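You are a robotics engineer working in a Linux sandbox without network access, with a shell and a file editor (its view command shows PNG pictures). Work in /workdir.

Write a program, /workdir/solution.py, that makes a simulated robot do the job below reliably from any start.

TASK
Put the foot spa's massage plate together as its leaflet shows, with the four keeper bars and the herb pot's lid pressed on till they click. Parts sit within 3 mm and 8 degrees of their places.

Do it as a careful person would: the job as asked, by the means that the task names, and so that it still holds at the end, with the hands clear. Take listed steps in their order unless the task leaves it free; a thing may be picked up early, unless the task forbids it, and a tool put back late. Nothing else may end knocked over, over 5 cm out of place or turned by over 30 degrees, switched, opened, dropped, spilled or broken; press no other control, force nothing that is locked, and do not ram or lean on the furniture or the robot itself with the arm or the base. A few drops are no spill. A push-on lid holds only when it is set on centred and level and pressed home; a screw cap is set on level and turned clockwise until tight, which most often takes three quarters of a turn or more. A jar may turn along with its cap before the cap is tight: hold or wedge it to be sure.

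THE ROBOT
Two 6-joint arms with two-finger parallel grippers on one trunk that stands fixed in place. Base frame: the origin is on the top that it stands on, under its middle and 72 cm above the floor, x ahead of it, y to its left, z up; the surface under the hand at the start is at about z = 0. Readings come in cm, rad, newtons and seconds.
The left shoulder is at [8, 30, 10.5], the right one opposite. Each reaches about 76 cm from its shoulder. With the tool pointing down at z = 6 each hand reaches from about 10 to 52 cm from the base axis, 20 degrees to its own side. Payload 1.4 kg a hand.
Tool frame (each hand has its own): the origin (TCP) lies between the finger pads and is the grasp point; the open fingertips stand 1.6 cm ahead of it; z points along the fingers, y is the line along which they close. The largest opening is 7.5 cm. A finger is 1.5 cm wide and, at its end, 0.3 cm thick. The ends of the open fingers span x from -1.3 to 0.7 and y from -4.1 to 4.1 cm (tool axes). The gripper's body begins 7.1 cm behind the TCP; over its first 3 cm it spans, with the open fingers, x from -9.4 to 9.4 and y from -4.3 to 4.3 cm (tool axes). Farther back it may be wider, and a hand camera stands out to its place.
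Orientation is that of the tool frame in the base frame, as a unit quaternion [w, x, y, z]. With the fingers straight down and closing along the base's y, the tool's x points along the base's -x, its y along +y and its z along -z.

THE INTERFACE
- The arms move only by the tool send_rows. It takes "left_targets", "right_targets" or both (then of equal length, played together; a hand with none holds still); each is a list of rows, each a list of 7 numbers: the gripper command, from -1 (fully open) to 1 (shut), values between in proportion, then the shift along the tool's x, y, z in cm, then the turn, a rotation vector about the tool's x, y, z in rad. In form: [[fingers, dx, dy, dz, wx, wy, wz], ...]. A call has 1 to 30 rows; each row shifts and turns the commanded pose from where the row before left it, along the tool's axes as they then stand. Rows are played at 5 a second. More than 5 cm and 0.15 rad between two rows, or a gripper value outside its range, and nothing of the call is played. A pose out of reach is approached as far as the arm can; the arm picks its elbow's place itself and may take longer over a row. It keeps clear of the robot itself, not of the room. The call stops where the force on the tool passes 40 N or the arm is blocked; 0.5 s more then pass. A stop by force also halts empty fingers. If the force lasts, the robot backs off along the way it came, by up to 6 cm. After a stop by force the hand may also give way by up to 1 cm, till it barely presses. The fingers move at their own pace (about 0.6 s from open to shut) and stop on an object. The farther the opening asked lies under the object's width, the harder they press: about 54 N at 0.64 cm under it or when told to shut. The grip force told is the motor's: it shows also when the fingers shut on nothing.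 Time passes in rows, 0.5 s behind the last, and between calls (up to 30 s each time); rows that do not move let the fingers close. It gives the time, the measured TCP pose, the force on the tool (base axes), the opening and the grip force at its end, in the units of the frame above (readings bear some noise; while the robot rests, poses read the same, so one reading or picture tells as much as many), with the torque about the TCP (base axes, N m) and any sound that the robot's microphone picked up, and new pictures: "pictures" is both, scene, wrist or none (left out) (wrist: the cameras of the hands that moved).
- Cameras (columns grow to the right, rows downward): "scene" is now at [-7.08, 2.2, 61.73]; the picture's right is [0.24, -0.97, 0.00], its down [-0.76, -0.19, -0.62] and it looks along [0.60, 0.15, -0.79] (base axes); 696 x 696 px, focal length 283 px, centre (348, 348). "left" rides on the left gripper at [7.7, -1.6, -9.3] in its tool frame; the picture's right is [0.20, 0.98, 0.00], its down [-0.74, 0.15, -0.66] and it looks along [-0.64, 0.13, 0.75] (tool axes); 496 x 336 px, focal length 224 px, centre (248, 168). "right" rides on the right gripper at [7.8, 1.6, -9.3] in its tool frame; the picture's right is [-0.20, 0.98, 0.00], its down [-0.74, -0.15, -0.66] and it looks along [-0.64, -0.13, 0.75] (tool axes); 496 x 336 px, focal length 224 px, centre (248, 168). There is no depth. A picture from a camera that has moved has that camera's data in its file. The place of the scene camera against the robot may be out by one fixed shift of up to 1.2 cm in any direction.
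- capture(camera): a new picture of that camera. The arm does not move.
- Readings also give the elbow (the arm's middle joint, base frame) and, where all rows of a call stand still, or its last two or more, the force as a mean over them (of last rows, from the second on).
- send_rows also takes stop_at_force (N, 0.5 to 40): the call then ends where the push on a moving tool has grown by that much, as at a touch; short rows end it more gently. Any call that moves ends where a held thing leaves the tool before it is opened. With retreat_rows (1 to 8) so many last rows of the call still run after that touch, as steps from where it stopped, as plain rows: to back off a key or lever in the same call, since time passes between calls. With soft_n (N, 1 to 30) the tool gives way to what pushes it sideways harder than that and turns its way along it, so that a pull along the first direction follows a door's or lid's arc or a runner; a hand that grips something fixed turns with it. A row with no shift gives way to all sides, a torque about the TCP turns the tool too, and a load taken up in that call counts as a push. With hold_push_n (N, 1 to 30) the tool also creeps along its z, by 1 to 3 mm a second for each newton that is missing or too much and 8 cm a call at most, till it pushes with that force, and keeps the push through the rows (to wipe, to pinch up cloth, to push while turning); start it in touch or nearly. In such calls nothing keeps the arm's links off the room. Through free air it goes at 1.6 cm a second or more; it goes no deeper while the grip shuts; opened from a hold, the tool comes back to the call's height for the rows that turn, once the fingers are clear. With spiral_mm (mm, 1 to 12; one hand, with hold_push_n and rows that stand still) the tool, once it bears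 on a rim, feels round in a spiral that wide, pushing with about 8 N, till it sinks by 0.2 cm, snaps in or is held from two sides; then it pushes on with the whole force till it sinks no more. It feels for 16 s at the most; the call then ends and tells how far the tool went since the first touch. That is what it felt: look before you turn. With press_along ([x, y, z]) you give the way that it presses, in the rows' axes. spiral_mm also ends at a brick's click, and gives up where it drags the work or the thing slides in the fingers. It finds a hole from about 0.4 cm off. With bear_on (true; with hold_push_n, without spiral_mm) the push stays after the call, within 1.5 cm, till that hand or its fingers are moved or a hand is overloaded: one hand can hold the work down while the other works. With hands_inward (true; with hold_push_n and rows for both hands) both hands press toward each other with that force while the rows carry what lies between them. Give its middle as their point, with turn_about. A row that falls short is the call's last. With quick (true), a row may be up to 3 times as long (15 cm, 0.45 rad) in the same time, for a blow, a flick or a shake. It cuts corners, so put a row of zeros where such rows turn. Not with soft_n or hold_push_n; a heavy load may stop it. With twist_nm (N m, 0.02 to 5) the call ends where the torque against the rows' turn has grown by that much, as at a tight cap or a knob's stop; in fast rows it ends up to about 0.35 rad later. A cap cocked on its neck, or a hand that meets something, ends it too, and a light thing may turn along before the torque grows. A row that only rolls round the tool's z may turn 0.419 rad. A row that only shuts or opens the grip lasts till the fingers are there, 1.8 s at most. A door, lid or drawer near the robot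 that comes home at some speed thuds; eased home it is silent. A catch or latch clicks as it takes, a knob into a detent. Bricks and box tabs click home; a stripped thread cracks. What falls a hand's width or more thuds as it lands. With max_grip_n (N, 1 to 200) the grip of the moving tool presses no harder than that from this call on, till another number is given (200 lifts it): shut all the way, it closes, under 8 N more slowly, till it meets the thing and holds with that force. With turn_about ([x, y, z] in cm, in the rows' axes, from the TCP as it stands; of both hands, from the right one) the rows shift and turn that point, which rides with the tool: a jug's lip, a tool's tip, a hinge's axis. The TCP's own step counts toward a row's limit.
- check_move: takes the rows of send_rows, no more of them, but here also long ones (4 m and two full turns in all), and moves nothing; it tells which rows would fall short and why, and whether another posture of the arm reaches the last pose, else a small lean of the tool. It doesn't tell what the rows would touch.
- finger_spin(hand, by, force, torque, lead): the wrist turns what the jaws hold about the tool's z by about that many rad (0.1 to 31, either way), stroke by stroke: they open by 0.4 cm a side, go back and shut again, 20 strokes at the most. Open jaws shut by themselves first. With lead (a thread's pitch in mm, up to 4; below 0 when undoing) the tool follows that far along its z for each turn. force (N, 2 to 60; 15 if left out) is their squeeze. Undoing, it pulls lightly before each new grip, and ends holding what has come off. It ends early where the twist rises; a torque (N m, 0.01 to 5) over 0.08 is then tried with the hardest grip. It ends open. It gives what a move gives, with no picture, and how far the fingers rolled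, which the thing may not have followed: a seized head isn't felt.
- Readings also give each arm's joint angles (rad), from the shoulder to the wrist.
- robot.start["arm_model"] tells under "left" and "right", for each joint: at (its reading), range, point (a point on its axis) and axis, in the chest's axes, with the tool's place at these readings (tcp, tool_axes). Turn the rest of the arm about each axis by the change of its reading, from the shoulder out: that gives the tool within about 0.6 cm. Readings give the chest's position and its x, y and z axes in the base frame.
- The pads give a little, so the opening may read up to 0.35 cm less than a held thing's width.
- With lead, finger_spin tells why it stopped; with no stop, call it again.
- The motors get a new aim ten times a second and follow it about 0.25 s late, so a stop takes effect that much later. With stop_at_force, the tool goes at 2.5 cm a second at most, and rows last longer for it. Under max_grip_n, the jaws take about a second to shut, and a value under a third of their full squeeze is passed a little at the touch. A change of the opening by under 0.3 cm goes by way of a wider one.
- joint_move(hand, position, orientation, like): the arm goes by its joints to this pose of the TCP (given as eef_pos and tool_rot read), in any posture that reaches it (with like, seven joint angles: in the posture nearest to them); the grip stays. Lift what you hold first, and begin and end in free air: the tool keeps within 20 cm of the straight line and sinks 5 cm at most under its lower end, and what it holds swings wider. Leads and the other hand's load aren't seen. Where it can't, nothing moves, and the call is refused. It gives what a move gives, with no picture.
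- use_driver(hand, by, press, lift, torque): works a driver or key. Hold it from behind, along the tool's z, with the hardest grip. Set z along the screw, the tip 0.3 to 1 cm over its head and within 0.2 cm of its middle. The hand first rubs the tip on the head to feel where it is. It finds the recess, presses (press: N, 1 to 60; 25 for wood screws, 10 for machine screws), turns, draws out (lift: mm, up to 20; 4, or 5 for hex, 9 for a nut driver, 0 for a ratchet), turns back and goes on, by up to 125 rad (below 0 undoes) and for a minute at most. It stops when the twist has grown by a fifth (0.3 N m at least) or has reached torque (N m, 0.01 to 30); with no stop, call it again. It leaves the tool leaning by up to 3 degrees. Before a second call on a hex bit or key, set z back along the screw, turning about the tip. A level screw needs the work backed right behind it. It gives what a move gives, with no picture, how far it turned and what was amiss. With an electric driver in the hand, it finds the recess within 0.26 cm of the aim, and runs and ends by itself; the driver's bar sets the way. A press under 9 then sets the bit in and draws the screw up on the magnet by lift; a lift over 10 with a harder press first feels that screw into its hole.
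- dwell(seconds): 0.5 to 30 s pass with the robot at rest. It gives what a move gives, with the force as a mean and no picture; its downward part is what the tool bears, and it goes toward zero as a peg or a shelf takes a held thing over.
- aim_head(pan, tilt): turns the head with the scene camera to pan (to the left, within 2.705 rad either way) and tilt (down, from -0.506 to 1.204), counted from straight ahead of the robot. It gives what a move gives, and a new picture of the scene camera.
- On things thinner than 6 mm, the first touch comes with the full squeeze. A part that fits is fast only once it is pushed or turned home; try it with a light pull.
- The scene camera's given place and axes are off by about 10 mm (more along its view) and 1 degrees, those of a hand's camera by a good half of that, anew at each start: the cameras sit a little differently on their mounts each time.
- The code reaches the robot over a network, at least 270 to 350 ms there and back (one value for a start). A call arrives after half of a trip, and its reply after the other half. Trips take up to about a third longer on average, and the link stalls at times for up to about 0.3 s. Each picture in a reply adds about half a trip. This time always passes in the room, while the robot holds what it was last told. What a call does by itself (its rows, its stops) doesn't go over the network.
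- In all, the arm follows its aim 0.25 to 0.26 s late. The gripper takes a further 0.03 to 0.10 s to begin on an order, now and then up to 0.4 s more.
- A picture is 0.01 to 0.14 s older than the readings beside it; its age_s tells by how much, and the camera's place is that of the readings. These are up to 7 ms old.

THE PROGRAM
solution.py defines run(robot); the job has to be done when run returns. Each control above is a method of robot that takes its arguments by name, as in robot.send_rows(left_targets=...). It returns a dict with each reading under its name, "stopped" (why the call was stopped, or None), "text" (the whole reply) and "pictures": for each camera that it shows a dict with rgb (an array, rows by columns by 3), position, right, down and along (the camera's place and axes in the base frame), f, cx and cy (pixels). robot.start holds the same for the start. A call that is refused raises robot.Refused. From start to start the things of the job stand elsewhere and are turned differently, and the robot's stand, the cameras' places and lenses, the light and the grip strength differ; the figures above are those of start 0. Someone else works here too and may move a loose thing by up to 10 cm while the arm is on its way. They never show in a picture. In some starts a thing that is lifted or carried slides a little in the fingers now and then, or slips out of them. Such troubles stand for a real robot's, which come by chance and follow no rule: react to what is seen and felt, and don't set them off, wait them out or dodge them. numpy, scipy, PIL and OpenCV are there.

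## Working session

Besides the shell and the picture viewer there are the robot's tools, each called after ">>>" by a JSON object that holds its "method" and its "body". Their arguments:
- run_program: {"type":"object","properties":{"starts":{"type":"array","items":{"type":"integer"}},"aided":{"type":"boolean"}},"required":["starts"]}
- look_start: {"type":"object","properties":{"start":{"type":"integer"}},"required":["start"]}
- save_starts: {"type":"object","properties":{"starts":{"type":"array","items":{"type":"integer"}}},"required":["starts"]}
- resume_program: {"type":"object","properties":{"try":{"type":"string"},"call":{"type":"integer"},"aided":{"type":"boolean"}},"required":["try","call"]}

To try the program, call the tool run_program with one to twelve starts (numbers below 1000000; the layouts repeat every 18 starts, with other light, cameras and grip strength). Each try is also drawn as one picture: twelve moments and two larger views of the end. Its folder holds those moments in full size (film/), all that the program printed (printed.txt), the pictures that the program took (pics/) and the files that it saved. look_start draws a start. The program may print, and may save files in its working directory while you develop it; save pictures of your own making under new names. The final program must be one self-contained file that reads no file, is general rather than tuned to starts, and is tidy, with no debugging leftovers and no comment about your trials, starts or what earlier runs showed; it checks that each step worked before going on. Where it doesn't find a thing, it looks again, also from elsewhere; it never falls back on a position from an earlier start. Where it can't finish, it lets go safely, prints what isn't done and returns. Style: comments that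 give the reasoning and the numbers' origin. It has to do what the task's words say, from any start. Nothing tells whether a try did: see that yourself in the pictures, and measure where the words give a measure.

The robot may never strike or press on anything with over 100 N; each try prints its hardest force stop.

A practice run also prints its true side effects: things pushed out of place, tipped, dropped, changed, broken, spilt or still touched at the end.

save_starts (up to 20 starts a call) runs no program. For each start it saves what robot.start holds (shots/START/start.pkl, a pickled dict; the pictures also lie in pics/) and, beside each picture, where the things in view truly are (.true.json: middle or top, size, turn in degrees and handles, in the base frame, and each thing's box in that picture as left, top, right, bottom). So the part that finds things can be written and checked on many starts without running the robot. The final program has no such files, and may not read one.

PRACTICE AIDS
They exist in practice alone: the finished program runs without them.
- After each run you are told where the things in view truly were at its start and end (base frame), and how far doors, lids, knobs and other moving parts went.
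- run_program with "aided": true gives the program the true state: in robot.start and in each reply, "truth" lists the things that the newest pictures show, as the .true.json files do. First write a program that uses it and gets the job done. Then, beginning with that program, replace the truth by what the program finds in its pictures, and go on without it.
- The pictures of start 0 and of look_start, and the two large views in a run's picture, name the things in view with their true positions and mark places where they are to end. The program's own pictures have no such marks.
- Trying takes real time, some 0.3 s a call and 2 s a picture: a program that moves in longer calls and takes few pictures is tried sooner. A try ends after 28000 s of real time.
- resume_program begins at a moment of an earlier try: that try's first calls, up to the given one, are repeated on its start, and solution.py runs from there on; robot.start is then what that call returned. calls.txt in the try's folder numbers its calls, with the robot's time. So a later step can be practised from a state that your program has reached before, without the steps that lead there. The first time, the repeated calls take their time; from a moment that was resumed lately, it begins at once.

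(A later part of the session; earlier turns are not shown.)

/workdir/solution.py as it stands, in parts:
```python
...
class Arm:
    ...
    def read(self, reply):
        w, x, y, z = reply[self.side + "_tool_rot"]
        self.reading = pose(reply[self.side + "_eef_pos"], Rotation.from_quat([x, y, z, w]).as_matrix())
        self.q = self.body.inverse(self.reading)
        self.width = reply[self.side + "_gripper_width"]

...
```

View /workdir/runs/036_start238/film.png

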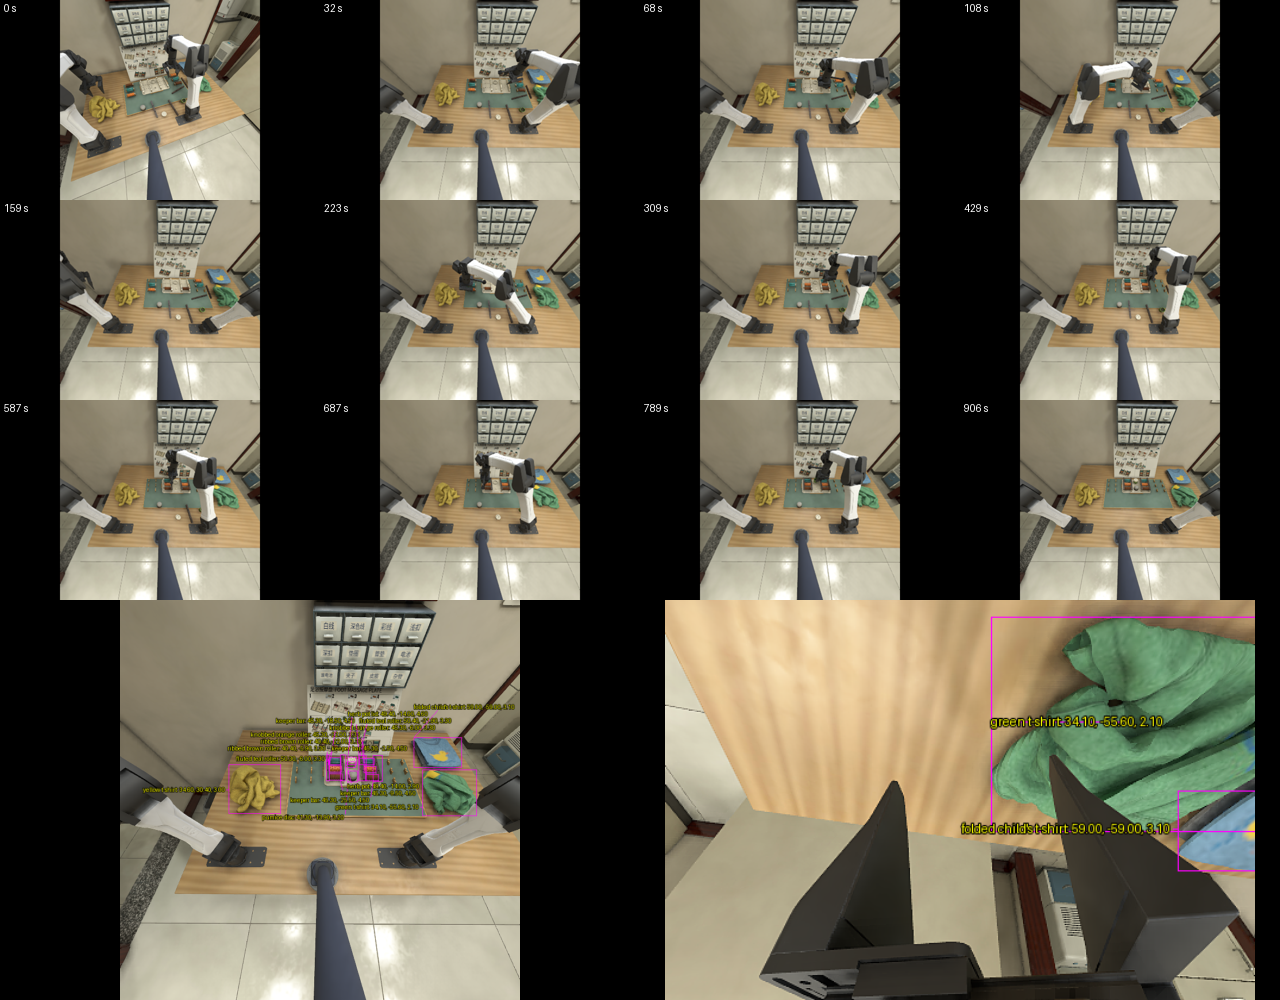

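View /workdir/runs/036_start239/film.png

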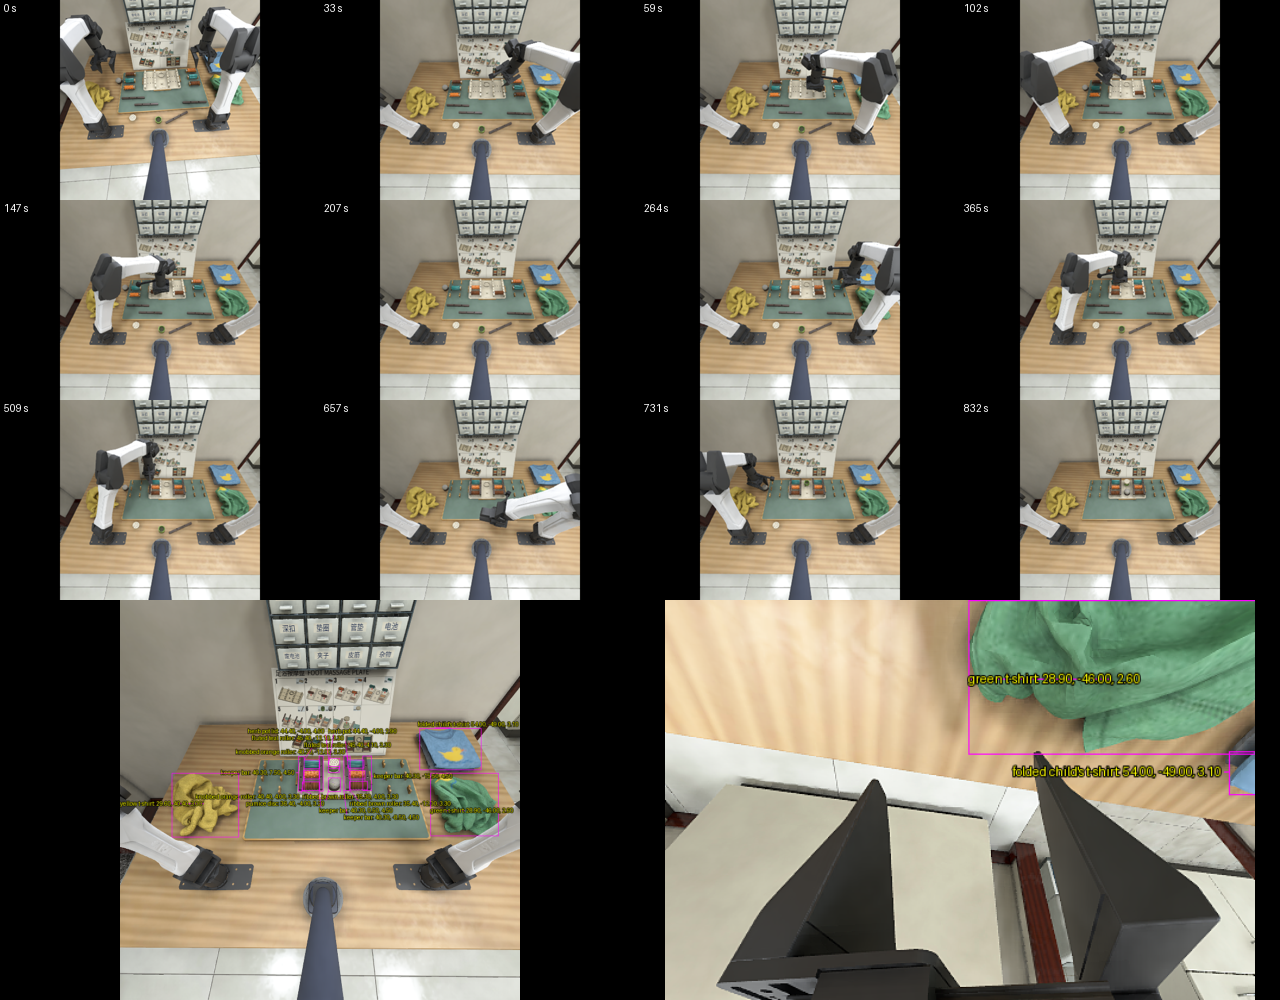

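```bash
cd /workdir; sed -n 1,25p solution.py; grep -nE "open\(|pickle|truth|\.save|imwrite|/workdir|\bstart [0-9]|trial|debug|TODO" solution.py; grep -n "print(" solution.py; python3 -c "import ast;ast.parse(open('solution.py').read());print('parses')"; for r in runs/036_* runs/037_*; do echo "$r: $(grep -ciE 'thud' $r/calls.txt) thud lines; $(tr '\n' '|' < $r/printed.txt | cut -c1-260)"; done; head -3 runs/036_start238/calls.txt
```

```text
"""Puts the foot spa's massage plate together in the order of its leaflet.

The scene camera finds the plate and the loose parts by colour.  The arms' readings are off by more
than the parts' clearances, so each hand's camera fits a model of the plate to its pictures, which
tells where the hand truly is, and a model of the part, which tells how that lies in the fingers.
Each part is lined up over its seat and lowered, or pressed till it clicks, and then looked at.
After a slip, a miss or a stop, the table is surveyed again and the step is repeated.
"""
import copy
import functools
import itertools

import cv2
import numpy as np
from scipy.spatial import ConvexHull
from scipy.spatial.transform import Rotation

# --------------------------------------------------------------------------------------
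# Poses: 4 x 4 matrices, lengths in cm.
# --------------------------------------------------------------------------------------

EX, EY, EZ = np.eye(3)
DEG = np.pi / 180
inv = np.linalg.inv
norm = np.linalg.norm
2006:            print(f"the {kind.name} did not go in; lifting it for another try")
2227:                print("trouble:", trouble)
2249:            print("not done: nothing was fitted")
2253:        print("not done: " + ", ".join(left) if left else "done: all parts are in place; the bars and the lid clicked")
2262:            print("trouble:", trouble)
parses
runs/036_start235: 0 thud lines; done: all parts are in place; the bars and the lid clicked|
runs/036_start236: 0 thud lines; done: all parts are in place; the bars and the lid clicked|
runs/036_start237: 0 thud lines; done: all parts are in place; the bars and the lid clicked|
runs/036_start238: 0 thud lines; the teal roller did not go in; lifting it for another try|the keeper bar did not go in; lifting it for another try|trouble: the herb pot slipped out of the fingers|done: all parts are in place; the bars and the lid clicked|
runs/036_start239: 0 thud lines; trouble: the keeper bar slipped out of the fingers|done: all parts are in place; the bars and the lid clicked|
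runs/036_start240: 0 thud lines; done: all parts are in place; the bars and the lid clicked|
runs/037_start241: 0 thud lines; trouble: the keeper bar is not where it was seen|the keeper bar did not go in; lifting it for another try|done: all parts are in place; the bars and the lid clicked|
runs/037_start242: 0 thud lines; done: all parts are in place; the bars and the lid clicked|
runs/037_start243: 0 thud lines; done: all parts are in place; the bars and the lid clicked|
runs/037_start244: 0 thud lines; done: all parts are in place; the bars and the lid clicked|
1 4.9 s send_rows
2 6.4 s aim_head
3 7.4 s capture
```

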